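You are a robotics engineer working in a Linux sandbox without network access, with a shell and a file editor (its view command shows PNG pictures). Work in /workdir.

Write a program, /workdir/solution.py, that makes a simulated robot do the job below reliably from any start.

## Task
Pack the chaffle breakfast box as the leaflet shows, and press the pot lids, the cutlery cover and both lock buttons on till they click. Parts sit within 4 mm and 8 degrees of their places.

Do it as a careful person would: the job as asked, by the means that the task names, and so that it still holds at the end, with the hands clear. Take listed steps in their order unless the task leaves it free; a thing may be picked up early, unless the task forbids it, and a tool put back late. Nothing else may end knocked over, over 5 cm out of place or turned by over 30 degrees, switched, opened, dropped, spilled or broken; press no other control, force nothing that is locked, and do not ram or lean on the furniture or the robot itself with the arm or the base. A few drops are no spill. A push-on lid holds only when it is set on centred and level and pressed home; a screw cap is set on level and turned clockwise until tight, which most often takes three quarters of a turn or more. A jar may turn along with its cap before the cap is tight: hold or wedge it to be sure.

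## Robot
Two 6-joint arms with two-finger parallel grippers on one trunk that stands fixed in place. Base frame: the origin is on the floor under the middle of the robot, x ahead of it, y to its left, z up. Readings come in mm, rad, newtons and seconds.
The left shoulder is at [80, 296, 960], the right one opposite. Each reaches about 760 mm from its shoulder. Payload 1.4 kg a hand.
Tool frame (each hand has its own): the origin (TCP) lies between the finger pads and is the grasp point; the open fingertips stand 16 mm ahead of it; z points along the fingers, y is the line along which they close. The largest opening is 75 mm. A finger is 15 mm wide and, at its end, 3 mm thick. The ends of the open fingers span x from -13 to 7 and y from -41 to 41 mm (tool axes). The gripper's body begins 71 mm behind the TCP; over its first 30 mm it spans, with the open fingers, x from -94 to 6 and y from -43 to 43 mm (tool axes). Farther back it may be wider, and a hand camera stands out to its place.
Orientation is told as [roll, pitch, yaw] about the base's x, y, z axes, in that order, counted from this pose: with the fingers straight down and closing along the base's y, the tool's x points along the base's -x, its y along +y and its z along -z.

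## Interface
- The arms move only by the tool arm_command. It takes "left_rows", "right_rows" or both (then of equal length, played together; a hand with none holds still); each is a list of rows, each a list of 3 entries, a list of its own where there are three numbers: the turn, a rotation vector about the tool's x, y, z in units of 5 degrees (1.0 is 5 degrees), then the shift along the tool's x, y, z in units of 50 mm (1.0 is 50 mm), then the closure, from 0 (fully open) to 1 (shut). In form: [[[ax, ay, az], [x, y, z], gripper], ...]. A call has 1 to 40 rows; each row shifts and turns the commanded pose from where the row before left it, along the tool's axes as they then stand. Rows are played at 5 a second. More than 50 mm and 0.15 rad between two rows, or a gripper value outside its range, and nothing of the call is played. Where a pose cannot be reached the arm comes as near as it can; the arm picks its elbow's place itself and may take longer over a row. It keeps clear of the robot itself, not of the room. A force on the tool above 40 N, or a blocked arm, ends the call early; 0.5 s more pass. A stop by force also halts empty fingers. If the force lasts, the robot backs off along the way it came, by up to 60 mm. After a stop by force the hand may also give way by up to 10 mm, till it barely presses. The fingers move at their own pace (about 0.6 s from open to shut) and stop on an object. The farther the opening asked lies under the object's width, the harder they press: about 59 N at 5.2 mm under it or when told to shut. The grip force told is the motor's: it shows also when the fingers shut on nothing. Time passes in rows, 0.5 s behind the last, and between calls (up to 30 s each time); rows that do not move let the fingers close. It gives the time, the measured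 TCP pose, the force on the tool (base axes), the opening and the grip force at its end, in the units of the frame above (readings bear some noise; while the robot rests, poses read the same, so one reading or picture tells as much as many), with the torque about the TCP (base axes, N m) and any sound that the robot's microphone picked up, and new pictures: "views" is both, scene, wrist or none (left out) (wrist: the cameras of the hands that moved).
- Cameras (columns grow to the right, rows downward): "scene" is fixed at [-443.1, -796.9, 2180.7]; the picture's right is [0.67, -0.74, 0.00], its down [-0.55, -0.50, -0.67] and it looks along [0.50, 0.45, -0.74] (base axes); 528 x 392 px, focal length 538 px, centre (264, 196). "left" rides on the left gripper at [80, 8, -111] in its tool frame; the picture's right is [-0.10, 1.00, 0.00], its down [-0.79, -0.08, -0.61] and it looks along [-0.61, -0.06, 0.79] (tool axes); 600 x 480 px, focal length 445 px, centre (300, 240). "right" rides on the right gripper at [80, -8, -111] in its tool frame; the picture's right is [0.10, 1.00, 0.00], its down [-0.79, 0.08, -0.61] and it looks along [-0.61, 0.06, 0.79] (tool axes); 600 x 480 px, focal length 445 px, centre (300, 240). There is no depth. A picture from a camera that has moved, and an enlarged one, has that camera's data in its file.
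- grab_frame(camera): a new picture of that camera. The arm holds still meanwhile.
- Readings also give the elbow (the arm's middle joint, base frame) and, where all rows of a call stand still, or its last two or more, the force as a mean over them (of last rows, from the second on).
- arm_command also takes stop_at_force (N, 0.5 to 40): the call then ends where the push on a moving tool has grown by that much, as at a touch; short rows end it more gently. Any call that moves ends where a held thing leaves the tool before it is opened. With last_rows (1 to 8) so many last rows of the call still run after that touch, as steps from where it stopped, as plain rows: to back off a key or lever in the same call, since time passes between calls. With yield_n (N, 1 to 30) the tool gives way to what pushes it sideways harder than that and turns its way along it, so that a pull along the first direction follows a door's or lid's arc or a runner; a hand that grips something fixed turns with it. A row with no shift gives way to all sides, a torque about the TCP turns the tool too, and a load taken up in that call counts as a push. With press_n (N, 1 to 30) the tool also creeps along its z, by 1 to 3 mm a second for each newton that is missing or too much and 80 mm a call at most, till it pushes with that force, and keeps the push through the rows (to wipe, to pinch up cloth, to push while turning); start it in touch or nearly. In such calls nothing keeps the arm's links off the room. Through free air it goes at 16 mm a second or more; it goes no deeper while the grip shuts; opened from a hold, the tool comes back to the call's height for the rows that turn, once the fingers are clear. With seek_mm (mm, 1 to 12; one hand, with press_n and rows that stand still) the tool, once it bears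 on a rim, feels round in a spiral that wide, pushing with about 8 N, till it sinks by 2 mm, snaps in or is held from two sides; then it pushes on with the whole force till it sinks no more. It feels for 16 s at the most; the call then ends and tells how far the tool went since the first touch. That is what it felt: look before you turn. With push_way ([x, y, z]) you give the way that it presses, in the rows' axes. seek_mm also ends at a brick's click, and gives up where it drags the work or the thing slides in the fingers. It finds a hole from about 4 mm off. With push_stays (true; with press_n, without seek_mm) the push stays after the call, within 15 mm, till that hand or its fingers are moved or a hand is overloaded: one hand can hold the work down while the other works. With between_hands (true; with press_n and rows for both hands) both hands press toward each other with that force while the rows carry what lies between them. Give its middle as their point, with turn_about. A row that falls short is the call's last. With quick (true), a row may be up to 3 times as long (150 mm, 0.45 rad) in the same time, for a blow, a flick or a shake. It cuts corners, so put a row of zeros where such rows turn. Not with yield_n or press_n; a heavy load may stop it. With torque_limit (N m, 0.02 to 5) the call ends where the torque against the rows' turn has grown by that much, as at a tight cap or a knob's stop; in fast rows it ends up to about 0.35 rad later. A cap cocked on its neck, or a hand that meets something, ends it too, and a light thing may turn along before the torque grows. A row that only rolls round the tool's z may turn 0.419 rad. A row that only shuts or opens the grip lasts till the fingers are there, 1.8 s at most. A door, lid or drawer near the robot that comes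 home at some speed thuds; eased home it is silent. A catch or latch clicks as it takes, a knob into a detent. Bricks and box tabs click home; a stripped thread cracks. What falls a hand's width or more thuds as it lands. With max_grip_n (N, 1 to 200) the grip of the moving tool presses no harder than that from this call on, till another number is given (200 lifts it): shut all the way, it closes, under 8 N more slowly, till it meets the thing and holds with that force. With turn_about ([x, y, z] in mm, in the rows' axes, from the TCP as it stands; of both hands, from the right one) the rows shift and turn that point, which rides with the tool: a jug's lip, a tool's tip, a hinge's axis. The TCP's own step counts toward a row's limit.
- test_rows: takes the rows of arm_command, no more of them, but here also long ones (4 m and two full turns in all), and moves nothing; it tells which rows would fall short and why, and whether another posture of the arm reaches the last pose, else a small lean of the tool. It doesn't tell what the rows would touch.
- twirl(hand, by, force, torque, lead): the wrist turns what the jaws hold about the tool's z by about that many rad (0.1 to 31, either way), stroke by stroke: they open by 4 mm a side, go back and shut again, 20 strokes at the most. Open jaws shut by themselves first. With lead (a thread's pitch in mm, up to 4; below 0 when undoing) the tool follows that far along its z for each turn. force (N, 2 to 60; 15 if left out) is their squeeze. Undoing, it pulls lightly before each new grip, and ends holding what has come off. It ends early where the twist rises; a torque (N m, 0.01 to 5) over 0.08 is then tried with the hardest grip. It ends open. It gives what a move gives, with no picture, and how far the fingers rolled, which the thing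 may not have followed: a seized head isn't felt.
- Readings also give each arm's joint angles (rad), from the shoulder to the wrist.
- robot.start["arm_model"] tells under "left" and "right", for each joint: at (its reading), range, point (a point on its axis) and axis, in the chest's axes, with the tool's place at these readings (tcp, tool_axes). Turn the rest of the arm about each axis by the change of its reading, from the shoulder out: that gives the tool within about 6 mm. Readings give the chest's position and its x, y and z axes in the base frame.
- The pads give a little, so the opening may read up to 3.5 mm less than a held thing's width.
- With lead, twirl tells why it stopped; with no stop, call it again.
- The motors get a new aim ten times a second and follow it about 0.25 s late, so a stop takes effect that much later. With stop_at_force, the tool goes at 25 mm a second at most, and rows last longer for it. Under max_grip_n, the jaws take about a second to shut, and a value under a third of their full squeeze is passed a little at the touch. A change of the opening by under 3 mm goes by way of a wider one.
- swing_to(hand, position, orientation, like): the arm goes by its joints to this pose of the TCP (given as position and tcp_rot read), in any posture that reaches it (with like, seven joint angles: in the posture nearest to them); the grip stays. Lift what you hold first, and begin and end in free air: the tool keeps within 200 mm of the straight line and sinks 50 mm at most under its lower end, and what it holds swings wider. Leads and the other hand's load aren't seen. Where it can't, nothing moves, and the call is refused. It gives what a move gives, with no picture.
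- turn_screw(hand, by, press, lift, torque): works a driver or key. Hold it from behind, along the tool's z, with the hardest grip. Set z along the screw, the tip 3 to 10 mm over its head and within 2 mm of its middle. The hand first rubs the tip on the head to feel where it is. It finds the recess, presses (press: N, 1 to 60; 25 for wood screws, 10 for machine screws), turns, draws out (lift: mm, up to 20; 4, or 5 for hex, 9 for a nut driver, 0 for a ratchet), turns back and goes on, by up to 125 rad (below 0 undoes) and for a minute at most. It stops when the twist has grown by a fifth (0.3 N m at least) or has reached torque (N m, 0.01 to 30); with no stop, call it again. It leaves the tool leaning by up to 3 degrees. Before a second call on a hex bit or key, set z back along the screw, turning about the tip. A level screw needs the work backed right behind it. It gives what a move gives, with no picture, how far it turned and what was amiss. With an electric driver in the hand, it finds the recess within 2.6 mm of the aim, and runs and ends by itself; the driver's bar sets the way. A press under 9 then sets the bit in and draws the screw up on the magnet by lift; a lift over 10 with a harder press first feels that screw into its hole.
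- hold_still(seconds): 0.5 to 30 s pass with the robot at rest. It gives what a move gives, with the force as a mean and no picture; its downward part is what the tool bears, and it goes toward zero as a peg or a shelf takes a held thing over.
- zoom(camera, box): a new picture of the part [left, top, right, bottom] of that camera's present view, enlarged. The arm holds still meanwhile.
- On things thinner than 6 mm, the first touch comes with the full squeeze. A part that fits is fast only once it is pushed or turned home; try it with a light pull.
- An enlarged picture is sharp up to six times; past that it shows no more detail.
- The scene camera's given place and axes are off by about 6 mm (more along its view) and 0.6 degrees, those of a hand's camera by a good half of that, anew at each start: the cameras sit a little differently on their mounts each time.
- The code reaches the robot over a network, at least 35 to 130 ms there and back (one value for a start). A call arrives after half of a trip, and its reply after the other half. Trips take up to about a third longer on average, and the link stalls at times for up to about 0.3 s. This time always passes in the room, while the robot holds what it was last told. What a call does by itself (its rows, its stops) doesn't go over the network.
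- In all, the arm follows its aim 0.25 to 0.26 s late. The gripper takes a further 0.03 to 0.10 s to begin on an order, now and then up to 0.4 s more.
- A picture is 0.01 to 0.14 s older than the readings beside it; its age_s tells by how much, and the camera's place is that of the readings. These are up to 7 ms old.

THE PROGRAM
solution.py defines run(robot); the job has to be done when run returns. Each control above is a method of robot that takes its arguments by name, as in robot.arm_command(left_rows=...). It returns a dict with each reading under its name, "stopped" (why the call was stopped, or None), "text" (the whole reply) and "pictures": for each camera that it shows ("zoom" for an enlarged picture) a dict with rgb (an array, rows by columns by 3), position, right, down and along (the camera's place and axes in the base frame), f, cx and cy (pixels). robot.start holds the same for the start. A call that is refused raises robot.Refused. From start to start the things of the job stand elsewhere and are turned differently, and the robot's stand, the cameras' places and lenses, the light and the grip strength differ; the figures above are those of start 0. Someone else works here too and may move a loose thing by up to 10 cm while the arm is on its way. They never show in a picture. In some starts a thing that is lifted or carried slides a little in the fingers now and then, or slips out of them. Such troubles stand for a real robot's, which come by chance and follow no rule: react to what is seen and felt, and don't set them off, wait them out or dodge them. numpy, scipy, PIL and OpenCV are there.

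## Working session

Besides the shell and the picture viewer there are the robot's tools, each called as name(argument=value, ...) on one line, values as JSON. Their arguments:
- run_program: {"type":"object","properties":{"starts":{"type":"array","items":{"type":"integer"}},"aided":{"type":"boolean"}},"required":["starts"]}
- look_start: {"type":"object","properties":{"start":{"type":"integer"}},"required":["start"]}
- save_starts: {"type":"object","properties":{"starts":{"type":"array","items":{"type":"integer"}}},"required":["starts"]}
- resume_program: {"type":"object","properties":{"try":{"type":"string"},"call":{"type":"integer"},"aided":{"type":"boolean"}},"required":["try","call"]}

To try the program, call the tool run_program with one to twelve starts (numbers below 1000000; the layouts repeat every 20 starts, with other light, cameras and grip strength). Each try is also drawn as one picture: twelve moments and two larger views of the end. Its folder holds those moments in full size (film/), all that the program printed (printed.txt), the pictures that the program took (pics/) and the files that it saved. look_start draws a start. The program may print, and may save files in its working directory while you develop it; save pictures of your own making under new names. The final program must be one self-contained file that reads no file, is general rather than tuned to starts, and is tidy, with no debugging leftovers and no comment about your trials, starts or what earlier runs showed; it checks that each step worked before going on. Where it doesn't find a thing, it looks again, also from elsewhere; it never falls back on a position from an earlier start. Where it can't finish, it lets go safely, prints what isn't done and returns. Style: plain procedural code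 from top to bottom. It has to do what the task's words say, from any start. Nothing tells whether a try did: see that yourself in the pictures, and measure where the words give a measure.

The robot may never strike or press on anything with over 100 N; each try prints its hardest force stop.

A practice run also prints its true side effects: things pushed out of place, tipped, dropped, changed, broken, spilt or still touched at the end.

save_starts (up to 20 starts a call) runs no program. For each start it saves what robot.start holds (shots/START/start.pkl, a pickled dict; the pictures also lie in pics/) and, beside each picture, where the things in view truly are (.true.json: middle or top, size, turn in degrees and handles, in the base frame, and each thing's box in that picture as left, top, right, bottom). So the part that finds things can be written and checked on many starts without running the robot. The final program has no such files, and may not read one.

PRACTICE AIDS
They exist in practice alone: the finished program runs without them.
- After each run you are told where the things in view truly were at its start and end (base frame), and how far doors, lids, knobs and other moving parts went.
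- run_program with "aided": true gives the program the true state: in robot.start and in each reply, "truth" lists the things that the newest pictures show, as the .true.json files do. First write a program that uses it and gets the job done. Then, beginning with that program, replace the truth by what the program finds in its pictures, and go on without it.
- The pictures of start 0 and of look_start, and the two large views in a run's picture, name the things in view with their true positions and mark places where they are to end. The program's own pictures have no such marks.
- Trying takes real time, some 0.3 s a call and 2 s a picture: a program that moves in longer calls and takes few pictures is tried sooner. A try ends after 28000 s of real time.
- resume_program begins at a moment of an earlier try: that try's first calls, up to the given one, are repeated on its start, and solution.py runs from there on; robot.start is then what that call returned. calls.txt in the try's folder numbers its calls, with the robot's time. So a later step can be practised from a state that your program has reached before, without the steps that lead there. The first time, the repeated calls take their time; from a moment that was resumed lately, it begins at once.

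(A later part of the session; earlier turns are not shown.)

```bash
cd /workdir; sed -n 30,60p src/h_grips.py; sed -n 165,215p src/h_grips.py; cat src/d_space.py
```

```text
    'ice pack': [pinch(24, area(-41, 41, 5, 50), 120), lying_pinch(53, 80, 13), pinch(24, area(-43, 43, 47, 53), 120, merit=-8.)],
    'sausage': [pinch(19.8, area(-36, 36, 8, 12), 50)],
    'syrup pot': [pinch(38.2, area(-2, 2, 1, 37), 70)], 'cheese pot': [pinch(38.2, area(-2, 2, 1, 37), 70)],
    'pot lid': [pinch(45.2, area(-2, 2, 1, 9), 32)], 'button': [pinch(20, area(-2, 2, 1, 12), 42)],
    'fork': [pinch(10.8, area(-65, 18, 2, 8), 50)], 'spoon': [pinch(10.8, area(-65, 18, 2, 8), 50)],
    'cover': [pinch(57.2, area(-78, 78, 1, 11), 90)],
    'lid': [pinch(49.6, area(-75, 75, 5, 16), 100)] + [pinch(2.6, area(-40, 40, 5, 16), 100, shift(y=y), -2.) for y in (-23.5, 23.5)],
    'box': [pinch(9.5, area(-4.7, 4.7, 25, 54), 130, shift(y=s * 78.1)) for s in (1, -1)]
    + [pinch(2.5, area(30 * e, 95 * e, 30, 61), 220, shift(y=s * 81.5)) for s in (1, -1) for e in (1, -1)]}
SLANTED = {'long divider': 1., 'short divider': 1., 'chaffle': 1.2, 'ice pack': 1.2, 'sausage': 0.8,
           'lid': 0.3, 'cover': 0.15, 'fork': 0.4, 'spoon': 0.4}
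DROPS = {'sausage': (0, 8), 'ice pack': (0, 26), 'fork': (6, 11), 'spoon': (6, 11), 'chaffle': (0, 8)}
RELEASE = {'fork': 3, 'spoon': 3}
LEVEL_MERIT = np.array([-np.inf, 0, 1.4, 2.3, 2.8, 3.])
HOVER = 45.


def shape_grips(name, which, tools):
    """Centres tool poses, in the part's frame, between the faces of their pinches and tells how well they hold.

    A tool may come at a slant; 'grip' is its pose once the part has turned into the fingers.
    A grip is 'sound' if the part may be lifted with it.
    """
    count = len(tools)
    out = dict(which=which, tool=tools.copy(), grip=tools.copy(), sound=np.zeros(count, bool),
               span=np.zeros(count), width=np.zeros(count), mark=np.zeros(count))
    for k, faces in enumerate(PINCHES[name]):
        these = which == k
        local = inverse(faces['frame']) @ tools[these]
        pads, sign = apply(local, PAD), np.sign(local[:, 1, 1])
        across = local[:, :3, 1] * sign[:, None]


def taking(part, maps):
    """The task of picking a part up. A way of doing it: the spin of the grip about the part, and the opening."""
    name, spares = part['kind'], (5, 7) if part.get('on') is WORLD['box'] else (7, 29)

    def tools_for(grips, ways):
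        return (part['pose'] @ spin_of(name, ways[:, 0]) @ grips['tool'][:, None],
                np.minimum(grips['span'][:, None] + np.interp(ways[:, 1], (0, 1), spares), FULL_OPENING))

    def judge(hand, grips, ways):
        tools, openings = tools_for(grips, ways)
        tipping = abs((part['pose'] @ (grips['tool'] - grips['grip']))[:, 2, 1:2])
        return rate(hand, tools, openings, -(6 if 'divider' in name else 0 if name == 'sausage' else 3) * tipping - openings / 60, maps, HOVER)
    return dict(key='take', judge=judge, tools=tools_for, size=2, count=4 if KINDS[name]['spin'] is None else 40)


def seating(part, seat, maps):
    """The task of setting a part into its seat. A way of doing it: its spin, its end for end, the height to let go from."""
    name, lift = part['kind'], max(25., TABLE + RIM + 14 - seat[2, 3])

    def drop_for(ways):
        return np.interp(ways[:, 2], (0.23, 1), DROPS.get(name, (0, 0)))

    def poses_for(ways):
        return seat @ about(2, np.pi * (ways[:, 1] > 0.5) * KINDS[name]['flip']) @ spin_of(name, ways[:, 0])

    def judge(hand, grips, ways):
        tools = shift(z=drop_for(ways)) @ poses_for(ways) @ grips['grip'][:, None]
        worth = -0.15 * drop_for(ways) - 3 * (ways[:, 1] > 0.5) * (name == 'lid')
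        return rate(hand, tools, grips['width'][:, None] + (0 if name in RELEASE else 4), worth, maps, lift)
    return dict(key='leave', judge=judge, drop=drop_for, poses=poses_for, size=3, lift=lift,
                count=40 if KINDS[name]['spin'] is not None else 12 if name in DROPS else 4)


def parking(part, maps, hands, reserved=(), tilt=(0, 0, 0)):
    """The task of standing a part on a free spot within reach of one of the hands.

    A way of doing it: turn, place, height to let go from, and the share of a tilt (a rotation vector) that is used, either way.
    """
    shape, here = KINDS[part['kind']], centre_of(part)[:2]
    taken = np.where(WORLD['table'], maps[0], 2 * TABLE)
    stamp(taken, reserved)
    room = cv2.distanceTransform((taken < TABLE + 2).astype(np.uint8), cv2.DIST_L2, 3)
    spots = np.argwhere(room[::5, ::5] > 16 + shape['size'][1] / 2) * 5 + ORIGIN
    spots = spots[np.argsort(np.min([np.maximum(norm(spots - shoulder(h)[:2]), 480) for h in hands], 0) + norm(spots - here) / 5)[:2500]]

    def drop_for(ways):
        return np.interp(ways[:, 2], (0.8, 1), (0, 6))

    def poses_for(ways):

# ---------------------------------------------------------------- free space

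TABLE = 740.
ORIGIN = np.array([100., -1000.])
MAP_SIZE = (900, 1800)
MARGINS = (1, 2, 4, 7, 12)
PARTS = []


def cells(points):
    ij = (points[..., :2] - ORIGIN).astype(np.int32)
    return np.clip(ij[..., 0], 0, MAP_SIZE[0] - 1), np.clip(ij[..., 1], 0, MAP_SIZE[1] - 1)


def stamp(heights, solids):
    """Raises a height map to the tops of solids."""
    for planes, corners in solids:
        i, j = cells(np.array([corners.min(0) - 10, corners.max(0) + 10]))
        x, y = np.ogrid[i[0]:i[1] + 1, j[0]:j[1] + 1]
        a, b, c, d = planes.T[:, :, None, None].astype(np.float32)
        c = np.where(abs(c) < 1e-4, np.float32(1e-4), c)
        z = -(a * (x + ORIGIN[0] + 0.5).astype(np.float32) + (b * (y + ORIGIN[1] + 0.5) + d).astype(np.float32)) / c
        up = c[:, 0, 0] > 0
        top = z[up].min(0)
        window = heights[i[0]:i[1] + 1, j[0]:j[1] + 1]
        np.maximum(window, np.where(top > z[~up].max(0), top, 0), out=window)


def standing(without=()):
    return [p for p in PARTS if p['pose'] is not None and not p['hand'] and not any(p is w for w in without)]


def relief(without=(), extra=()):
    """Height maps of all that stands on the table, one for each margin that may be kept from it."""
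    things = np.zeros(MAP_SIZE, np.float32)
    for part in standing(without):
        stamp(things, moved(part['pose'], KINDS[part['kind']]['solids']))
    stamp(things, extra)
    return [cv2.dilate(np.maximum(things + 0.5 * m, WORLD['fixtures']), np.ones((2 * m + 1, 2 * m + 1), np.uint8))
            for m in MARGINS]


def finger_cloud():
    """Points on both shut fingers, and the side that each belongs to."""
    points = []
    for z in np.r_[16:-20:-4, -20:-72:-6]:
        x0, x1, thick = (np.interp(-z, -FINGER[:, 0], FINGER[:, k]) for k in (1, 2, 3))
        xs = np.linspace(x0, x1, 4 if z == 16 else 3)
        points += [(x, s * y, z, s) for s in (1, -1) for x in xs for y in (0, thick)]
    return np.array(points)


def block_cloud(corners, spacing):
    low, high = corners.min(0), corners.max(0)
    points = np.array(list(itertools.product(*(np.linspace(a, b, int((b - a) / spacing) + 2) for a, b in zip(low, high)))))
    return points[((points == low) | (points == high)).sum(1) > 1]


FINGER_CLOUD = finger_cloud()
BODY_CLOUD = np.vstack([block_cloud(corners, 16) for corners in BODY + CAMERA])


def fingers(opening):
    return FINGER_CLOUD[:, :3] + FINGER_CLOUD[:, 3:] * [0, opening / 2, 0]


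def over_cells(tools, points, openings=0.):
    """For points that ride with tools, their heights and their cells in the flattened map. A fourth column tells the finger."""
    rows = np.concatenate([tools[:, :3, :3], tools[:, :3, 1:2] * np.reshape(openings, (-1, 1, 1)) / 2, tools[:, :3, 3:]], -1)
    rows[:, :2, 4] -= ORIGIN
    columns = np.c_[points, np.zeros((len(points), 4 - points.shape[1])), np.ones(len(points))].astype(np.float32)
    x, y, z = (rows[:, k].astype(np.float32) @ columns.T for k in range(3))
    return z, x.astype(np.int32) * MAP_SIZE[1] + y.astype(np.int32)


def above(tools, points, heights):
    z, cell = over_cells(tools, points)
    return (z - heights.take(cell, mode='clip')).min(1)


def clearance(tools, openings, maps):
    """For each tool pose, how many of the margins the hand keeps; 0 where it collides."""
    level = np.zeros(len(tools), int)
    for first in range(0, len(tools), 1000):
        some = np.arange(first, min(first + 1000, len(tools)))
        z, cell = over_cells(tools[some], FINGER_CLOUD, openings[some])
        for heights in maps:
            free = (z > heights.take(cell, mode='clip')).all(1)
            if heights is maps[0]:
                free[free] = above(tools[some[free]], BODY_CLOUD, maps[3]) > 4
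            some, z, cell = some[free], z[free], cell[free]
            level[some] += 1
    return level


ARM_BALLS = np.array([(1, 0, 0, z, 48) for z in (0, 90, 180, 264)] + [(2, x, 0, 57, 52) for x in (60, 120, 185, 252)]
                     + [(3, 60, 0, -72, 44), (4, 0, 0, 0, 42),
                        (6, -44, 0, -125, 36), (6, -44, 30, -78, 52), (6, -44, -30, -78, 52),
                        (6, -22, 25, -30, 36), (6, -22, -25, -30, 36), (6, 0, 25, 0, 22), (6, 0, -25, 0, 22),
                        (6, 86, 0, -120, 26), (6, 35, 0, -120, 26)], float)


def balls(hand, q):
    F = links(hand, q)
    return np.stack([apply(F[int(b[0])], [b[1:4]])[..., 0, :] for b in ARM_BALLS], -2)


def body_gap(hand, q):
    """How far the hand is from where it would meet its own upper arm, the arms' plate or the trunk."""
    centres = balls(hand, q)[..., 9:, :]
    along = apply(inverse(links(hand, q)[1]), centres)
    gaps = [norm(along - np.clip(along, 0, [0, 0, 264])) - 50,
            norm(np.maximum(centres[..., ::2] - [150, 890], 0)) - 8,
            norm(np.maximum(abs(centres[..., :2]) - [90, 130], 0))]
    return (np.min(gaps, 0) - ARM_BALLS[9:, 4]).min(-1)


def carried(hand):
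    """The corners of the part in the hand, in the tool frame."""
    part = ARMS[hand]['part']
    return apply(part['grasp'], KINDS[part['kind']]['cloud']) if part else np.zeros((0, 3))


def arm_gap(hand, q, other_q=None):
    """The distance between the arms, with what they hold, for each set of joint angles."""
    clouds = []
    for h, angles in ((hand, q), (OTHER[hand], true_joints(OTHER[hand]) if other_q is None else other_q)):
        load = carried(h)
        load = load[::len(load) // 24 + 1]
        clouds.append((np.concatenate([balls(h, angles), apply(links(h, angles)[6], load)], -2),
                       np.r_[ARM_BALLS[:, 4], np.full(len(load), 15.)]))
    (a, ra), (b, rb) = clouds
    return (norm(a[..., :, None, :] - b[..., None, :, :]) - ra[:, None] - rb).min((-1, -2))


def headroom(hand, q, maps):
    """How far the arm and its load stay above the things on the table."""
    cloud = np.vstack([BODY_CLOUD, fingers(ARMS[hand]['opening']), carried(hand)])
    wrist = balls(hand, q)[:, 6:10] - [0, 0, 40]
    return np.minimum(above(links(hand, q)[6], cloud, maps[-1]), (wrist[..., 2] - maps[-1][cells(wrist)]).min(1))


def raised(hand, q, height):
    """Joint angles with the tool lifted, and drawn back where it would be out of reach."""
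    tool = links(hand, q)[6]
    inward = unit(shoulder(hand)[:2] - tool[:2, 3])
    for back in (0, 10, 25, 50, 90):
        new = solve_joints(hand, shift(*(inward * back), height) @ tool)
        new[3] = min(new[3], HIGH[3] - 0.02 + ARMS[hand]['errors'][9])
        if joint_room(hand, new) > 0:
            return new
    return q


def home(hand):
    s = SIDE[hand]
    return solve_joints(hand, shift(290, 440 * s, 950) @ about(2, 0.55 * s) @ about(1, np.pi - 0.1))


def route(hand, goal, maps):
    """A way for the joints that passes over everything, or None. An open pot is kept level.

    Where an end of it is close to something, the way may be as close, but it dips into the margins only near that end.
    """
    start, part = true_joints(hand), ARMS[hand]['part']
    full, ends = bool(part) and KINDS[part['kind']].get('full', False), np.array([start, goal])

    def gaps(q):
        lean = np.arccos(np.clip((links(hand, q)[6] @ part['grasp'])[:, 2, 2], -1, 1)) / DEG if full else np.zeros(len(q))
        return np.c_[headroom(hand, q, maps), arm_gap(hand, q), body_gap(hand, q), 12 - lean]

    def free(q):
        away = norm(links(hand, q)[6][:, None, :3, 3] - links(hand, ends)[6][:, :3, 3])
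        found = gaps(q)
        return (found >= least.min(0)).all() and (found[:, 0] >= np.minimum((least[:, 0] + 0.25 * away).min(1), 0)).all()
    least = np.minimum([10, 25, 0, 0], gaps(ends) - [1, 4, 1, 3])
    ways = [[start, goal]]
    for height in (25, 55, 90, 140):
        a, b = raised(hand, start, height), raised(hand, goal, height)
        ways += [[start, b, goal], [start, a, goal], [start, a, b, goal]]
    a, b = solve_joints(hand, links(hand, ends)[6] @ shift(z=-70))
    ways += [way for way in ([start, b, goal], [start, a, goal], [start, a, b, goal]) if joint_room(hand, np.array(way[1:-1])).min() > 0]
    back = start + (home(hand) - start) * [1, 0, 0, 0, 0, 0]
    ways += [[start, via, raised(hand, goal, 70), goal] for via in (back, (start + home(hand)) / 2)]
    ways += [[start, raised(hand, start, 70), home(hand), raised(hand, goal, 70), goal]]
    for direct, way in itertools.product((True, False) if full else (False, True), ways):
        if direct:
            tools = links(hand, way)[6]
            way = np.vstack([start] + [straight(hand, a, b)[1:] for a, b in zip(tools, tools[1:])])
            if joint_room(hand, way[1:]).min() < -0.01 or abs(np.diff(way, axis=0)).max() > 1:
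                continue
        if free(in_rows(hand, way, 0.3)):
            return list(way)
    return None


def stand_aside(hand):
    """Takes a hand out of the middle; what it holds keeps its lean."""
    maps, goal = relief(), home(hand)
    if ARMS[hand]['part']:
        tools = about(2, SIDE[hand] * (true_joints(hand)[0] - goal[0]) + RANDOM.normal(size=300) * 0.3) @ tool_pose(hand)
        tools[:, :3, 3] = RANDOM.uniform([300, 380, 850], [450, 520, 980], (300, 3)) * [1, SIDE[hand], 1]
        q = solve_joints(hand, tools)
        q = q[joint_room(hand, q) > 0.05]
        q = q[(headroom(hand, q, maps) > 20) & (body_gap(hand, q) > 5)]
        goal = min(q, key=lambda angles: norm(angles - goal), default=true_joints(hand))
    travel(hand, goal, maps)


def make_way(hand, q):
    """Takes the other arm aside if it is idle and close to joint angles that this one is about to take."""
    if not ARMS[OTHER[hand]]['part'] and arm_gap(hand, q).min() < 22:
        with contextlib.suppress(Setback):
            stand_aside(OTHER[hand])


def travel(hand, goal, maps=None, rest=0, again=True):
    """Brings an arm to true joint angles through free air; the other arm makes way if need be.

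    An arm that is or was nearly stretched takes longer to come to rest.
    """
    maps, other, loaded = maps or relief(), OTHER[hand], bool(ARMS[hand]['part'])
    may_yield = norm(true_joints(other) - home(other)) > 0.1 and norm(goal - home(hand)) > 0 and not ARMS[other]['part']
    way = None if may_yield and arm_gap(hand, goal) < 30 else route(hand, goal, maps)
    if way is None and may_yield:
        travel(other, home(other), maps)
        way = route(hand, goal, maps)
    if way is None:
        raise Setback(f'no free way for the {hand} arm')
    stretched = min(q[2] for q in way) < 0.95
    way = np.clip([ARMS[hand]['aim']] + [read_joints(hand, q) + ARMS[hand]['sag'] for q in way[1:]], LOW - [0, 0, 0.03, 0, 0, 0], HIGH)
    send(hand, in_rows(hand, way, 0.7 if loaded or stretched else 1., loaded or stretched), rest * (7 if stretched else 1))
    if again and not in_step(hand):
        travel(hand, goal, maps, rest, False)
```

```bash
cd /workdir; cat src/b_models.py; ls; ls -d *039* tries/*039* runs/*039* 2>/dev/null; cat dev/lg.py
```

```text
# ---------------------------------------------------------------- what the parts look like

# Hue (degrees) and strength are measured from the table's own colour; brightness is on a log scale.
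COLOURS = {      # hue from, to; strength from, to; brightness from
    'table': (-360, 720, -1, 0.085, 3.9), 'white': (25, 85, 0.115, 0.38, 4.3), 'green': (92, 130, 0.4, 9, 0),
    'teal': (155, 185, 0.3, 9, 0), 'blue': (192, 230, 0.22, 9, 0), 'pale blue': (175, 240, 0.085, 0.33, 4.3),
    'yellow': (67, 90, 0.7, 9, 0), 'orange': (34, 63, 0.7, 9, 0), 'golden': (46, 69, 0.66, 1.3, 0),
    'brown': (21, 42, 0.42, 0.98, 0), 'red': (-8, 20, 0.55, 9, 0), 'wood': (40, 78, 0.3, 0.8, 0),
    'warm': (5, 75, 0.25, 9, 0), 'greenish': (85, 150, 0.12, 9, 0), 'pale': (-360, 720, 0.07, 0.36, 3.8)}


def kind(colour, pieces, lines=(), spin=None, flip=True, lying=(), **more):
    """A part of convex pieces that stands on its origin; lines are further edges to be seen on it.

    It looks alike when turned about its spin axis, and with flip when turned end for end.
    It can also lie rolled over by the angles in lying.
    """
    hull = np.vstack(pieces)
    size, middle = np.ptp(hull, axis=0), (hull.min(0) + hull.max(0)) / 2
    alike = about(2, np.array([0, np.pi] if flip and spin != 2 else [0.]))
    if spin is not None:
        alike = (alike[:, None] @ shift(*middle) @ about(spin, np.arange(0, 360, 5) * DEG) @ shift(*-middle)).reshape(-1, 4, 4)
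    rests = about(0, np.array([0., *lying]) * DEG) @ shift(*-middle)
    rests[:, 2, 3] -= apply(rests, hull)[..., 2].min(1)
    few = hull[np.unique((hull @ (directions(-3, -1, 0, 1, 3) / size).T).argmax(0))]
    cloud = np.vstack([few] + [(few + np.roll(few, k, 0)) / 2 for k in (1, 3)])
    return {'colour': colour, 'sign': (colour, 0.5), 'solids': [solid(corners, -0.3) for corners in pieces], 'hull': few, 'cloud': cloud,
            'outlines': [(corners, colour) for corners in pieces] + [(corners, None) for corners in lines],
            'size': size, 'middle': middle, 'spin': spin, 'flip': flip and spin != 2, 'alike': alike, 'rests': rests, **more}


def tub(a, b, r, heights):
    return np.vstack([disc(r, heights, n=12) + [x, y, 0] for x in (a - r, r - a) for y in (b - r, r - b)])


def slot(x, y, length, gap, thick, top, foot=3.):
    """Two ribs with chamfered tops, running along x."""
    section = [(0, foot), (thick, foot), (thick, top), (thick - 0.4, top), (0, top - 3.7)]
    return [np.array([(x + e * length / 2, y + s * (gap / 2 + v), z) for e in (1, -1) for v, z in section]) for s in (1, -1)]


def turned(profile, n=32):
    """A round body from pairs of radius and height."""
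    return np.vstack([disc(r, (z,), n=n) for r, z in profile])


FLOOR, RIM = 3., 61.2
CHAFFLE_ROWS, SAUSAGE_ROWS, DIVIDER_ROWS = (26, -2, -30, -58), (-27.7, -62), (48, -5)
RINGS, RING_ROW, PINS = (29.7, 81.7), 38.3, (-123.3, 123.3)


def box_kind():
    a, b, wall = 111., 82.8, 2.5
    ribs = [rib for y in CHAFFLE_ROWS for rib in slot(-55.2, y, 50.2, 15.5, 2.4, 18)]
    ribs += [rib for y in SAUSAGE_ROWS for rib in slot(55.2, y, 40, 22.5, 2.4, 11.9)]
    for s, y in zip((-1, 1), DIVIDER_ROWS):
        ribs += slot(s * 17, y, 18, 4.3, 2.6, 17.4) + slot(s * (a - wall - 3.1), y, 6.2, 4.3, 2.6, 54.8)
        ribs += [rib[:, [1, 0, 2]] for rib in slot(s * (b - wall - 3.1), 0, 6.2, 4.3, 2.6, 54.8)]
    tabs = [rounded(block(s * (a - 1), s * 133, -12.4, 12.4, 54.4, 59.8), 1.2) for s in (1, -1)]
    pins = [turned([(3, RIM), (3, 73.7), (1.4, 76.6)], 12) + [x, 0, 0] for x in PINS]
    rings = [disc(23.3, (FLOOR, 10.1), x, RING_ROW) for x in RINGS]
    walls = [block(-a + 2, a - 2, s * (b - wall), s * (b - 0.2), 0.5, RIM - 0.3) for s in (1, -1)]
    walls += [block(s * (a - wall), s * (a - 0.2), -b + 2, b - 2, 0.5, RIM - 0.3) for s in (1, -1)]
    profile = ((1.9, 0), (0.6, 0.6), (0, 1.9), (0, RIM - 1.3), (0.4, RIM - 0.4), (1.3, RIM))
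    outlines = [(np.vstack([tub(a - k, b - k, 5.5 - k, (z,)) for k, z in profile]), 'white'), (tub(a - 2.15, b - 2.15, 4, (RIM - 0.4,)), None)]
    outlines += list(zip(rings + tabs, ('orange', 'pale blue', 'white', 'white'))) + [(c, None) for c in pins + ribs]
    return kind('white', walls + ribs + tabs + pins + [block(-a + 2, a - 2, -b + 2, b - 2, 0.5, FLOOR - 0.5)],
                outlines=outlines, hull=block(-a, a, -b, b, 0, RIM))


def divider(length):
    return np.vstack([block(-length / 2, length / 2, -1.5, 1.5, 3, 54), block(3 - length / 2, length / 2 - 3, -1.5, 1.5, 0, 0)])


def chaffle_kind():
    a = np.linspace(0, np.pi, 17)
    body = np.vstack([np.c_[r * np.cos(a), np.full(17, y), r * np.sin(a)] for r, y in ((44.1, -6.4), (46.4, -2.8), (46.4, 2.8), (44.1, 6.4))])
    return kind('golden', [body], lying=[90], outlines=[(body, 'warm')])


def sausage_kind():
    profile = [(r, s * x) for s in (1, -1) for r, x in ((9.9, 37.5), (7.5, 44), (2.9, 46.3))]
    return kind('brown', [turned(profile, 16)[:, ::-1] + [0, 0, 9.7]], spin=0)


def lid_kind():
    tabs = [block(s * 110.3, s * 134, -13.6, 13.6, 0, 4.9) for s in (1, -1)]
    plate, tray = block(-110.8, 110.8, -82.7, 82.7, 0, 4.2), block(-77.7, 77.7, -24.8, 24.8, 4.2, 16.7)
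    walls = [block(-77.7, 77.7, y - 1.3, y + 1.3, 4.2, 16.7) for y in (-23.5, 0, 23.5)]
    walls += [block(s * 75.1, s * 77.7, -24.8, 24.8, 4.2, 16.7) for s in (1, -1)]
    lines = [tray, tray[1::2]] + [disc(4.1, (4.9,), x) for x in PINS] + [panel(-75.1, 75.1, s * 1.3, s * 22.2, 16.7) for s in (1, -1)]
    return kind('teal', [plate] + tabs + walls, outlines=[(c, 'teal') for c in [plate] + tabs] + [(c, None) for c in lines], hull=plate)


def cutlery_kind(colour, head):
    pieces = [rounded(block(-69.5, 19.5, -3.9, 3.9, 1.5, 7.5), 1.5), block(20, 37, -3.2, 3.2, 0.3, 4), head]
    return kind(colour, pieces, flip=False, hull=block(-71, 71, -5.4, 5.4, 0, 8))


def rack_kind():
    ribs = [rib for y in (-48, -16, 16, 48) for rib in slot(0, y, 60, 16, 2.5, 22, 6)]
    base = block(-50.5, 50.5, -63, 63, 0, 6)
    return kind('white', [base] + ribs, outlines=[(base, 'white')] + [(rib, None) for rib in ribs], sign=('white', 0.25))


BEARERS = ('rack', 'board', 'stand', 'lid', 'cover')
BOARD = block(-57, 57, -44, 44, 0, 9)
STAND = [block(-60, 60, -48, 48, 0, 8)] + [rib for y in (-32, 0, 32) for rib in slot(0, y, 83, 4, 4, 24, 8)]
IN_STAND = [('long divider', shift(0, 32, 8)), ('short divider', shift(0, 0, 8)), ('short divider', shift(0, -32, 8))]
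KINDS = {
    'box': box_kind(), 'rack': rack_kind(), 'stand': kind('wood', STAND, outlines=[(STAND[0], 'wood')]),
    'board': kind('wood+brown', [BOARD], outlines=[(BOARD, 'wood')]),
    'long divider': kind('green', [divider(157)], lying=[90], outlines=[(divider(157), 'greenish')]),
    'short divider': kind('green', [divider(103)], lying=[90], outlines=[(divider(103), 'greenish')]),
    'dividers': kind('green', [divider(length) + [0, y, 8] for length, y in ((157, 32), (103, 0), (103, -32))], flip=False),
    'sausage': sausage_kind(), 'chaffle': chaffle_kind(), 'lid': lid_kind(),
    'ice pack': kind('blue', [rounded(block(-41.7, 41.7, -7.6, 7.6, 4.3, 48.7), 4.3)], lying=[90]),
    'syrup pot': kind('warm', [disc(19.1, (0, 37.6))], [disc(17.7, (37.6,))], spin=2, full=True),
    'cheese pot': kind('pale', [disc(19.1, (0, 37.6))], [disc(17.7, (37.6,))], spin=2, full=True, sign=('white', 0.85)),
    'pot lid': kind('green', [turned([(22.6, 0), (22.6, 9), (22, 10.7)])], spin=2),
    'button': kind('red', [turned([(10, 0), (10, 12.4), (9.55, 14.3)], 24)], spin=2),
    'fork': cutlery_kind('yellow', block(35.3, 71, -9, 9, 0.5, 3.5)),
    'spoon': cutlery_kind('orange', disc(1, (1.5, 4.5)) * [18, 9, 1] + [53, 0, 0]),
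    'cover': kind('white', [block(-81.8, 81.8, -28.6, 28.6, 0, 11.6)])}
KINDS['dividers']['rests'] = np.eye(4)[None]

ck
dev
pics
runs
shots
solution.py
src
start0
states
runs/039_start151
runs/039_start153
runs/039_start160
runs/039_start162
runs/039_start163
runs/039_start167
runs/039_start168
runs/039_start177
import sys,re
d,a,b=sys.argv[1],int(sys.argv[2]),int(sys.argv[3]) if len(sys.argv)>3 else int(sys.argv[2])
on=a<0
for l in open('/workdir/runs/%s/log.txt'%d):
    m=re.search(r'##### STEP (\d+)',l)
    if m: on=a<=int(m[1])<=b
    if on and 'way_down' not in l: print(re.sub(r' +',' ',l.rstrip()).replace('[ ','[').replace(' ]',']').replace('-0. ','0 ').replace('0. ','0 ').replace('0.]','0]')[:int(sys.argv[4]) if len(sys.argv)>4 else 230])
```

```bash
cd /workdir; python3 dev/lg.py 039_start177 13 14 200 | head -90; ls runs/039_start177 runs/039_start177/film; grep -n "" runs/039_start177/calls.txt | awk -F'[ :]' '{print}' | sed -n 1,3p
```

```text
 779.2 c591 p129 ##### STEP 13 pot lid
 779.2 c591 p129 grab right pot lid [268. -94. 745.] mark 15.69 which 0 span 45 lean10 roll0 at [5. 0 17.] slant [0 0 0]
 782.2 c594 p130 observe pot lid s0.92 d[-0.2 -0.9 -0.4 0 0 -0.6] warp [-0.2 0 -1. 0 0 -0]
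 784.7 c596 p130 lower -> [0] left 0.56 F [-1. -2. 3.] xy [-0.2 -0.5]
 787.0 c598 p130 grab -> opening 43.80
 788.4 c600 p131 set_down right pot lid [383. -6. 772.] drop 0.00 lean10 roll0
 792.4 c604 p133 observe box s0.80 d[-0.6 -0.3 0 0 0 0.1] cheese pot s0.63 d[0.7 2.6 0.1 0 0 0.6] pot lid s0.76 d[-0.3 0.6 0.3 -0.5 -0.3 -0] warp [-0.3 0.1 -0.4 0 -0.1 -0]
 797.3 c610 p133 TEXT heard: snap
 798.3 c610 p133 lower -> [7. 2. -3.5] left 1.66 F [1. 2. 5.] xy [0.2 1.2]
 798.3 c610 p133 press right
 799.1 c611 p133 press -> 1 [0.4 1.4 2.]
 802.8 c614 p133 === CHECKPOINT step 14 call 614 cpu 35 rss 444 13:36
 802.8 c614 p133 ##### STEP 14 lid
 826.4 c621 p136 seat_error -> long divider [0.2 -0.1 -0.5] 0.15
 826.4 c621 p136 still_seated -> long divider True True None
 826.4 c621 p136 seat_error -> short divider [-0.1 0.8 0.4] 0.59
 826.4 c621 p136 still_seated -> short divider True True None
 826.4 c621 p136 seat_error -> short divider [0.1 1.3 -0.6] 0.59
 826.4 c621 p136 still_seated -> short divider True True None
 826.4 c621 p136 seat_error -> ice pack [-1.3 0.6 -0.9] 0.12
 826.4 c621 p136 still_seated -> ice pack True True None
 826.4 c621 p136 seat_error -> chaffle [0.6 -1.1 -1.7] 0.65
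 826.4 c621 p136 still_seated -> chaffle True True None
 826.4 c621 p136 seat_error -> chaffle [0.6 1.6 -1.4] 0.49
 826.4 c621 p136 still_seated -> chaffle True True None
 826.4 c621 p136 seat_error -> chaffle [-0.3 -1.1 -1.9] 0.53
 826.4 c621 p136 still_seated -> chaffle True True None
 826.4 c621 p136 seat_error -> chaffle [-1. 1.3 -1.6] 0.10
 826.4 c621 p136 still_seated -> chaffle True True None
 826.4 c621 p136 seat_error -> sausage [-0.9 0.2 -1.] 3.42
 826.4 c621 p136 still_seated -> sausage True True None
 826.4 c621 p136 seat_error -> sausage [-0.6 0.2 -1.4] 2.55
 826.4 c621 p136 still_seated -> sausage True True None
 826.4 c621 p136 grab right lid [543. -451. 748.] mark 15.34 which 1 span 3 lean2 roll0 at [4. -24. 24.] slant [0 0 0]
 833.6 c624 p137 observe lid s0.97 d[-0.9 0.4 0.1 -0.1 0.1 0] warp [-0.1 0 0.3 -0.1 0 0]
 836.1 c626 p137 lower -> [0] left 0.55 F [-3. 1. 0] xy [-1.4 -0.2]
 838.6 c629 p137 grab -> opening 2.40
 840.0 c631 p138 set_down right lid [421. -87. 802.] drop 0.00 lean2 roll0
 857.0 c637 p140 observe box s0.12 d[0 0 0 0 0 0] lid s0.79 d[-0.6 0.1 -0.2 -0.4 -0.2 -0.1] warp [0.2 -0.8 0.3 -0.1 -0.1 -0]
 857.0 c637 p140 recover !!! the box is not where it was [42.8, 2.4]
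 863.5 c639 p140 look_for box
 876.4 c649 p145 find_again -> box False [421. -87. 779.] 89.33
 876.4 c649 p145 find_again -> box True [330 -59. 779.] 64.70
 876.4 c649 p145 refit_riders ->
 876.4 c649 p145 look_for -> [330 -59. 779.] [0 0 1.]
 876.4 c649 p145 box_goal -> [330 -59.] [330 -159.] []
 885.0 c650 p145 grab left box [330 -59. 779.] mark 7.85 which 2 span 3 lean7 roll0 at [47. 82. 62.] slant [0 0 0]
 887.7 c653 p146 observe box s0.68 d[0.9 -0.6 0 0 0 0.1] warp [-0.1 -0.1 -0.1 0 0 -0]
 892.5 c657 p146 lower -> [8.3 0] left 1.41 F [1. 0 1.] xy [0.3 -0.1]
 894.4 c659 p146 grab -> opening 2.70
 894.4 c659 p146 drag box [-90.4 -42.8 0 0 0 0] lean7 roll0
 899.7 c662 p146 settle -> [2.9 8.8 0.2]
 902.0 c664 p146 drag -> [333. -159. 779.]
 903.0 c666 p147 observe box s0.51 d[12.3 0.2 -0.2 -0.2 -0.1 3.7] warp [-0.9 0.1 -0.2 0.1 -0.2 0.1]
 903.0 c666 p147 recover !!! the box is not where it was [14.8, 2.4]
 904.8 c667 p147 look_for box
 912.3 c675 p151 find_again -> box True [340 -144. 779.] 68.29
 912.3 c675 p151 refit_riders ->
 912.3 c675 p151 look_for -> [340 -144. 779.] [0 -0.01 1.]
 912.3 c675 p151 box_goal -> [340 -144.] [340 -244.] ['button', 'button']
 912.3 c675 p151 set_down right lid [535. -385. 740] drop 0.00 lean2 roll0
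 919.9 c677 p152 observe lid s0.92 d[-0.1 0.2 0 0 0.2 0.1] warp [0 0 0 0 0 -0]
 923.1 c680 p152 lower -> [-3.5] left -0.31 F [6. 0 3.] xy [0.8 1.9]
 926.2 c683 p152 grab right button [345. -345. 747.] mark 16.35 which 0 span 20 lean1 roll0 at [4. 0 17.] slant [0 0 0]
 931.8 c686 p153 observe button s1.00 d[0.8 0.7 -0.2 0 0 0.2] warp [0 -0.1 -0.4 0 0 0]
 935.8 c690 p153 lower -> [7. 0] left -0.21 F [-4. 0 4.] xy [-0.1 0.4]
 937.6 c692 p153 grab -> opening 18.70
 939.0 c694 p154 set_down right button [505. -205. 740] drop 0.00 lean1 roll0
 945.1 c697 p155 observe button snan d[0.5 -0.1 -0.6 -0.1 -0.2 0] warp [0 0 0 0 0 0]
 947.8 c699 p155 lower -> [-3.5] left -1.37 F [0 -1. 1.] xy [0.7 0.4]
 951.2 c702 p155 grab right button [385. -298. 747.] mark 16.05 which 0 span 20 lean3 roll0 at [-2. 0 17.] slant [0 0 0]
 956.6 c705 p156 observe button s0.93 d[-1. 0.8 -0.1 0 0 -0] warp [-0.1 -0.1 -0.3 0 0 -0]
 959.9 c707 p156 lower -> [0] left -0.21 F [1. 0 1.] xy [0.1 -0.4]
 961.7 c709 p156 grab -> opening 18.60
 963.7 c711 p157 set_down right button [295. -585. 740] drop 0.00 lean4 roll0
 967.1 c713 p158 observe button snan d[1.1 0.4 -0.9 0.1 -0.7 -0] warp [0 0 0 0 0 -0]
 969.7 c715 p158 lower -> [-3.5] left -1.66 F [1. 0 2.] xy [0.9 0.7]
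 972.7 c718 p158 grab right box [340 -144. 779.] mark 8.19 which 4 span 2 lean2 roll0 at [26. -82. 44.] slant [0 0 0]
 978.4 c721 p159 observe box s0.83 d[-0.7 2.1 0.4 0.1 0.3 -0.2] warp [0.3 -0.4 0.8 0.2 0 -0]
 984.1 c726 p159 lower -> [21.7 10.8 0] left 1.14 F [-2. -1. 1.] xy [0.7 0.1]
 986.8 c729 p159 grab -> opening 2.60
 986.8 c729 p159 drag box [-92.7 -37.5 -0.2 0 0 0] lean2 roll0
 991.7 c732 p159 settle -> [-1. 7.4 0.1]
 994.3 c734 p159 drag -> [338. -233. 779.]
 995.6 c736 p160 observe box s0.70 d[0.7 0.5 -0.2 0.2 -0.1 -0] warp [0.1 -0.1 -0.4 0.1 0.1 -0]
 995.6 c736 p160 grab right lid [535. -385. 748.] mark 15.18 which 0 span 50 lean0 roll0 at [-19. 0 24.] slant [0 0 0]
1002.3 c739 p161 observe lid s0.93 d[-2.8 1.2 0 -0.1 0 0] warp [-0.2 -0.1 0 -0.1 0 0]
1006.5 c743 p161 settle -> [-1.8 -3.6 -2.3]
1007.3 c744 p161 lower -> [0] left 0.40 F [-3. 0 1.] xy [-1. -2.1]
1009.6 c747 p161 settle -> [1.7 -1.5 1.9]
runs/039_start177:
calls.txt
dbg
film
film.png
log.txt
pics
printed.txt
sends.pkl
solution.py
views.pkl

runs/039_start177/film:
00_0s.png
01_46s.png
02_100s.png
03_150s.png
04_237s.png
05_377s.png
06_580s.png
07_757s.png
08_932s.png
09_1088s.png
10_1345s.png
11_1632s.png
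1:1 0.8 s swing_to
2:2 1.5 s swing_to
3:3 3.5 s arm_command
```

```bash
cd /workdir; python3 dev/lg.py 039_start177 14 14 200 | sed -n 80,130p; sed -n 629,638p runs/039_start177/calls.txt; grep -n "sends" dev/drv.py; cat dev/ed.py; ls dev
```

```text
1012.5 c750 p162 set_down right lid [338. -232. 802.] drop 0.00 lean0 roll0
1024.2 c754 p164 observe box s0.88 d[0.8 -0.1 0 0 0 -0.1] lid s0.83 d[0.9 0.4 0.4 0.2 0 -0.1] warp [1.2 -0.7 0.2 -0.1 -0.1 -0]
1029.2 c760 p164 settle -> [-0.9 -0.1 -0.8]
1032.3 c764 p164 lower -> [14. 9. 2.8 -3.5] left -0.86 F [-1. -1. 4.] xy [-1. -0.5]
1036.5 c770 p166 observe box s0.71 d[-1.6 0.1 0 0 0 -0.4] lid s0.81 d[-2.7 0.1 -0.1 0.1 0 -0.1] warp [-0.9 -1. -0.4 -0.1 -0.1 0.1]
1036.5 c770 p166 seat_error -> lid [-0.4 -1. -0] 0.38
1038.4 c771 p166 === CHECKPOINT step 15 call 771 cpu 52 rss 573 13:43
629 838.6 s arm_command
630 840.0 s arm_command
631 840.1 s grab_frame
632 844.8 s arm_command
633 853.4 s arm_command
634 854.1 s arm_command
635 857.0 s arm_command
636 857.0 s grab_frame
637 857.1 s grab_frame
638 858.9 s arm_command
80:        with open('sends.pkl','ab') as f: pickle.dump((hand,q0,a0,ARMS[hand]['aim'],ARMS[hand]['q'],ARMS[hand]['force'],sys._getframe(1).f_code.co_name,sys._getframe(2).f_code.co_name,ARMS[hand]['part'] and ARMS[hand]['part']['kind']),f)
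import re
def sub(f,a,b,n=1):
    p='/workdir/src/'+f+('' if f.endswith('.py') else '.py'); s=open(p).read()
    assert s.count(a)>=1,(f,a[:60]); assert n==0 or s.count(a)==n,(f,a[:60],s.count(a))
    open(p,'w').write(s.replace(a,b))
def put(f,name,text):
    """replace a top-level function (text may hold several, or be empty)"""
    p='/workdir/src/'+f+('' if f.endswith('.py') else '.py'); s=open(p).read()
    m=re.search(r'^def %s\(.*?(?=^\S|\Z)'%name,s,re.S|re.M) if False else re.search(r'^def %s\([^\n]*\n(?:(?:[ \t][^\n]*)?\n)*'%name,s+'\n',re.M)
    assert m,(f,name)
    tail=s[m.end():]; new=s[:m.start()]+(text.strip('\n')+'\n\n\n' if text.strip() else '')+tail
    open(p,'w').write(new.rstrip('\n')+'\n')
__pycache__
build.py
col0.py
col1.py
col2.py
col3.py
coll.py
coll2.py
colours.pkl
core.py
d1.py
d2.py
dm.py
drv.py
drv_survey.py
dry.py
ed.py
em.py
em2.py
fake.py
g1.py
g2.py
g3.py
g4.py
g5.py
geo.py
geo2.py
geo3.pkl
geo3.py
gf.py
gf1.py
gf2.py
ident0.py
ident1.py
k.py
kin0.py
lag.py
lay.py
lg.py
lint.py
m1.py
mont.py
p1.py
pm.py
rect.py
sfm.py
sfm1.pkl
sfm3.pkl
sfm4.pkl
sfm7.pkl
sfm8.pkl
solution_dev.py
sv.py
t1.py
t2.py
t3.py
t4.py
t5.py
t6.py
t7.py
t8.py
u.py
v0.py
```

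```bash
cd /workdir; cat src/c_arm.py
```

```text
# ---------------------------------------------------------------- the arms

SIDE = {'left': 1, 'right': -1}
OTHER = {'left': 'right', 'right': 'left'}
LOW = np.array([-2.583, -1.536, 0.49, -1.536, 0.25, -2.059])
HIGH = np.array([3.019, 2.059, 3.054, 1.536, 2.89, 2.059])
STICTION = np.array([0.12, 0.4, 0.3, 0.3, 0.25, 0.2]) * DEG
BACKLASH = np.array([0.12, 0.05, 0.05, 0.05, 0.05, 0.05]) * DEG
STIFFNESS = np.array([80, 80, 80, 30, 10, 10]) * 1e3
FULL_OPENING = 75.
FINGERTIP = 16.
FINGER = np.array([[16, -6, 5, 2.5], [-10, -30, 5.5, 6.5], [-20, -39, 6, 10], [-52, -68, 6, 23.5],
                   [-71, -94, 6, 24]])       # z, least x, greatest x, thickness
ARMS = {}
WORLD = {}


def shoulder(hand):
    return ARMS[hand]['base'][:3, 3]


def set_errors(hand, errors):
    """Takes over an arm's errors; 'skew' leads from the frame of its readings to the true one."""
    nominal = shift(60, 300 * SIDE[hand], 960)
    base = nominal @ screw([*errors[30:], 0])
    ARMS[hand].update(errors=errors, base=base, skew=base @ inverse(nominal))


def links(hand, q):
    """The frames of the six joints and of the tool."""
    s, q = SIDE[hand], np.moveaxis(np.asarray(q, float), -1, 0)
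    steps = [ARMS[hand]['base'] @ about(2, -s * q[0]), shift(20) @ about(1, q[1]),
             shift(z=264) @ about(1, q[2] - np.pi / 2), shift(245, 0, 60) @ about(1, q[3] - np.pi / 2),
             shift(z=-74) @ about(0, s * (q[4] - np.pi / 2)), about(2, s * q[5]),
             shift(-44, 0, -166.3) @ about(1, np.pi)]
    return list(itertools.accumulate(steps, np.matmul))


def joint_screws(hand, frames):
    """How each joint moves the tool, as six columns of screws in the base frame."""
    s = SIDE[hand]
    axes = np.array([F[:3, k] * sign for F, k, sign in zip(frames, (2, 1, 1, 1, 0, 2), (-s, 1, 1, 1, s, s))])
    return np.c_[np.cross([F[:3, 3] for F in frames[:6]], axes), axes].T


def solve_joints(hand, tool, straightest=np.inf):
    """The joint angles for a tool pose; not a number where it is out of reach, unless the elbow's cosine is capped."""
    s, tool = SIDE[hand], inverse(ARMS[hand]['base']) @ tool
    wrist = apply(tool, [[-44, 0, -166.3]])[..., 0, :]
    swing = np.arctan2(wrist[..., 1], wrist[..., 0])
    M = about(2, -swing) @ tool @ about(1, np.pi)
    pitch = np.arctan2(M[..., 0, 2], M[..., 2, 2])
    out, up = norm(wrist[..., :2]) - 20 + 74 * np.sin(pitch), wrist[..., 2] + 74 * np.cos(pitch)
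    upper, fore = 264, np.hypot(245, 60)
    with np.errstate(invalid='ignore'):
        bend = np.arccos(np.minimum((out ** 2 + up ** 2 - upper ** 2 - fore ** 2) / (2 * upper * fore), straightest))
    lift = np.arctan2(out, up) - np.arctan2(fore * np.sin(bend), upper + fore * np.cos(bend))
    elbow = bend + np.arctan2(60, 245)
    return np.stack([-s * swing, lift, elbow, pitch - lift - elbow + np.pi,
                     np.pi / 2 - s * np.arcsin(np.clip(M[..., 1, 2], -1, 1)),
                     s * np.arctan2(M[..., 1, 0], M[..., 1, 1])], -1)


def error_terms(hand, q, slack):
    """What a joint's true angle differs by from its reading: offset, sag, backlash, side of the load."""
    F = links(hand, q)
    p = [M[:3, 3] for M in F]
    centres = np.array([p[0], (p[1] + p[2]) / 2, (p[2] + p[3]) / 2, 0.3 * p[3] + 0.7 * p[4], p[4],
                        apply(F[6], [[-44, 0, -90]])[0]])
    force = np.outer([0, 1.47, 0.98, 0.47, 0.4, 0.55], [0, 0, -9.81e-3])
    load = np.cumsum(np.c_[force, np.cross(centres, force)][::-1], 0)[::-1]
    torque = (load * joint_screws(hand, F).T).sum(1)
    return np.hstack([np.diag(v) for v in (np.ones(6), torque, slack, np.tanh(torque / 0.05))])


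def true_joints(hand, q=None):
    arm = ARMS[hand]
    q = arm['q'] if q is None else q
    return q + error_terms(hand, q, arm['slack']) @ arm['errors'][6:30]


def read_joints(hand, true):
    """What the joints read when they truly stand at these angles."""
    return true + (true - ARMS[hand]['errors'][6:12]) - true_joints(hand, true - ARMS[hand]['errors'][6:12])


def tool_pose(hand):
    return links(hand, true_joints(hand))[6]


def joint_room(hand, q):
    """How far true joint angles are from the nearest limit; below zero where they cannot be had."""
    reading = q - ARMS[hand]['errors'][6:12]
    room = np.minimum(reading - LOW, HIGH - reading).min(-1)
    return np.nan_to_num(np.minimum(room, q[..., 2] - LOW[2]), nan=-1.)


def nominal_mount(hand):
    s = SIDE[hand]
    along = unit(np.array([-0.6064, -0.0591 * s, 0.793]))
    down = unit(np.cross(along, [-0.097 * s, 0.9953, 0]))
    M = shift(80.4, 7.8 * s, -111)
    M[:3, :3] = np.c_[np.cross(down, along), down, along]
    return M


def mount(hand):
    return nominal_mount(hand) @ screw(ARMS[hand]['errors'][:6])


def finger_corners(side, rows):
    return np.array([(x, side * y, z) for z, x0, x1, thick in rows for x in (x0, x1) for y in (0, thick)])


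FINGER_SOLIDS = {s: [solid(finger_corners(s, rows), 1.5) for rows in (FINGER[:3], FINGER[2:])] for s in (1, -1)}
BODY = [block(-94, 6, -44, 44, -101, -71), block(-74, -14, -30, 30, -200, -101)]
CAMERA = [block(74, 102, -22, 22, -134, -106), block(-14, 76, -6, 6, -130, -112)]
BODY_SOLIDS = [solid(corners, 4) for corners in (block(-94, 6, -62, 62, -101, -62), BODY[1])]
CAMERA_SOLIDS = [solid(corners, 4) for corners in CAMERA]
LINK_SOLIDS = {1: solid(block(-35, 35, -35, 35, -30, 294)), 2: solid(block(-30, 275, -35, 35, -20, 90)),
               3: solid(block(-35, 35, -35, 35, -100, 30))}


def arm_solids(frames, opening, camera=True):
    parts = BODY_SOLIDS + (CAMERA_SOLIDS if camera else [])
    for s in (1, -1):
        parts = parts + moved(shift(y=s * opening / 2), FINGER_SOLIDS[s])
    return moved(frames[6], parts) + [moved(frames[k], [body])[0] for k, body in LINK_SOLIDS.items() if camera]


def read(reply):
    """Takes over the readings of a reply, and counts the clicks that were heard; a pop is a click undone."""
    sounds = ' '.join(re.findall(r'heard:(.*)', reply.get('text', '')))
    WORLD['heard'] += len(re.findall('click|snap', sounds)) - sounds.count('pop')
    WORLD['time'] = reply.get('t', WORLD['time'])
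    for hand, arm in ARMS.items():
        if hand + '_position' in reply:
            M = shift(*reply[hand + '_position'])
            M[:3, :3] = Rotation.from_euler('xyz', reply[hand + '_tcp_rot']).as_matrix()
            q = solve_joints(hand, arm['skew'] @ M @ about(1, np.pi), 0.9999)
            arm['slack'] = np.clip(arm['slack'] + (q - arm.get('q', q)) / BACKLASH, -1, 1)
            arm.update(q=q, opening=reply[hand + '_opening'], force=np.array(reply[hand + '_wrist_force']))
    return reply


def resync(hand):
    """Sets the commanded pose to the one that is read, so that it is known again."""
    arm, robot = ARMS[hand], WORLD['robot']
    arm['aim'] = arm['q'].copy()
    M = inverse(arm['skew']) @ links(hand, arm['aim'])[6] @ about(1, np.pi)
    try:
        read(robot.swing_to(hand=hand, position=M[:3, 3].tolist(),
                            orientation=Rotation.from_matrix(M[:3, :3]).as_euler('xyz').tolist()))
    except robot.Refused:
        pass


def send(hand, path=(), rest=0, closing=0., **options):
    """Plays commanded joint angles, one set a row, and then some rows at rest; the fingers close by so many mm meanwhile.

    An empty hand that is stopped because a thing has left it goes on from there.
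    """
    arm = ARMS[hand]
    path = [arm['aim']] + list(path)
    path = np.array(path + [path[-1]] * rest)
    tools = links(hand, path)[6]
    steps = unscrew(inverse(tools[:-1]) @ tools[1:])
    closures = np.clip(arm['closure'] + np.linspace(0, closing / FULL_OPENING, len(steps)), 0, 1).tolist()
    rows = [[(v[3:] / (5 * DEG)).round(6).tolist(), (v[:3] / 50).round(6).tolist(), closure] for v, closure in zip(steps, closures)]
    arm['closure'] = closures[-1]
    for first in range(0, len(rows), 40):
        try:
            reply = read(WORLD['robot'].arm_command(**{hand + '_rows': rows[first:first + 40]}, **options))
        except WORLD['robot'].Refused as refusal:
            raise Setback(f'the {hand} arm refused a move') from refusal
        arm['aim'] = path[min(first + 40, len(rows))]
        why = reply['stopped'] or ''.join(re.findall('out of reach.*', reply['text']))
        if why:
            resync(hand)
            if 'left the tool' in why and not arm['part']:
                ahead = path[norm(path - arm['aim']).argmin():]
                return send(hand, np.vstack([in_rows(hand, [arm['aim'], ahead[0]], 1.), ahead[1:]]), **options)
            arm['shunned'].append(tools[-1])
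            raise Setback(f'the {hand} arm stopped: {why}')
    return reply


def in_step(hand):
    """Waits for an arm in free air that lags. If it stays behind, its command is not what it was thought to be and is set anew."""
    arm = ARMS[hand]
    if abs(arm['aim'] - arm['q']).max() > 2.4 * DEG:
        send(hand, rest=4)
    if abs(arm['aim'] - arm['q']).max() <= 2.4 * DEG:
        return True
    resync(hand)
    arm['sag'] = np.zeros(6)
    return False


def in_rows(hand, corners, pace, gently=False):
    """Cuts a path through joint angles into rows, at a share of the greatest speed; gently eases in and out."""
    dense = np.vstack([np.linspace(a, b, 25)[1:] for a, b in zip(corners, corners[1:])])
    dense = np.vstack([corners[0], dense])
    tools = links(hand, dense)[6]
    steps = unscrew(inverse(tools[:-1]) @ tools[1:])
    cost = np.max([norm(steps[:, :3]) / 48, norm(steps[:, 3:]) / 0.143, abs(np.diff(dense, axis=0)).max(1) / 0.25], 0)
    done = np.r_[0, np.cumsum(cost + 1e-9)] / pace
    marks = np.linspace(0, done[-1], int(done[-1]) + 2)[1:]
    if gently:
        marks = np.convolve(np.r_[0, 0, marks, done[-1], done[-1]], np.ones(3) / 3, 'valid')
    return np.array([np.interp(marks, done, column) for column in dense.T]).T


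def grip(hand, opening, force=200):
    """Opens or shuts the fingers. A thing that turns between them may end the call early, so it is repeated."""
    ARMS[hand]['closure'] = float(np.clip(1 - opening / FULL_OPENING, 0, 1))
    try:
        send(hand, rest=1, max_grip_n=force)
    except Setback:
        send(hand, rest=1, max_grip_n=force)


def straight(hand, start, goal, pieces=6):
    """True joint angles along the straight way between two tool poses."""
    step = unscrew(inverse(start) @ goal)
    return solve_joints(hand, start @ screw(np.linspace(0, 1, pieces + 1)[:, None] * step), 0.9999)


def slide(hand, goal, speed=60., **options):
    """Moves the tool straight to a pose (speed in mm/s), with each joint led by its friction."""
    arm = ARMS[hand]
    way = straight(hand, tool_pose(hand), goal)
    room = joint_room(hand, way)
    if room[-1] < -0.03 or room.min() < min(room[0], 0) - 0.03:
        raise Setback(f'the {hand} arm cannot go straight there')
    make_way(hand, way[1:])
    way = way + np.linspace(arm['q'] - way[0], read_joints(hand, way[-1]) - way[-1], len(way))
    rows = in_rows(hand, way, min(speed / 240, 0.8))
    lead = STICTION * np.tanh(np.diff(rows, axis=0, prepend=way[:1]) / (0.15 * DEG))
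    rows = np.clip(rows + lead + arm['sag'], LOW - [0, 0, 0.03, 0, 0, 0], HIGH)
    send(hand, np.vstack([in_rows(hand, [arm['aim'], rows[0]], 1.), rows[1:]]), **options)
    return lead[-1]


def glide(hand, goal, speed=90.):
    """Slides to a pose in free air. Where the tool ends well off it, the arm's sag is taken anew and it is asked again."""
    arm = ARMS[hand]
    for _ in range(3):
        lead = slide(hand, goal, speed)
        if norm((tool_pose(hand) - goal)[:3, 3]) < 8:
            break
        if in_step(hand):
            arm['sag'] = np.clip(arm['aim'] - lead - arm['q'], -1.5 * DEG, 1.5 * DEG)


def settle(hand, goal, tolerance=0.7, tries=5, speed=60., point=(0, 0, 0)):
    """Slides to a pose and repeats it, asking a little less each time, until a point that rides with the tool reads there."""
    arm = ARMS[hand]
    for done in range(tries):
        lead = slide(hand, goal, speed)
        miss = (apply(tool_pose(hand), [point]) - apply(goal, [point]))[0]
        if norm(miss) > 18:
            break
        arm['sag'] = np.clip(0.6 * arm['sag'] + 0.4 * (arm['aim'] - lead - arm['q']), -1.5 * DEG, 1.5 * DEG)
        if norm(miss * [1, 1, 0.6]) < tolerance * (1 + 0.04 * done ** 2):
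            break
    return miss
```

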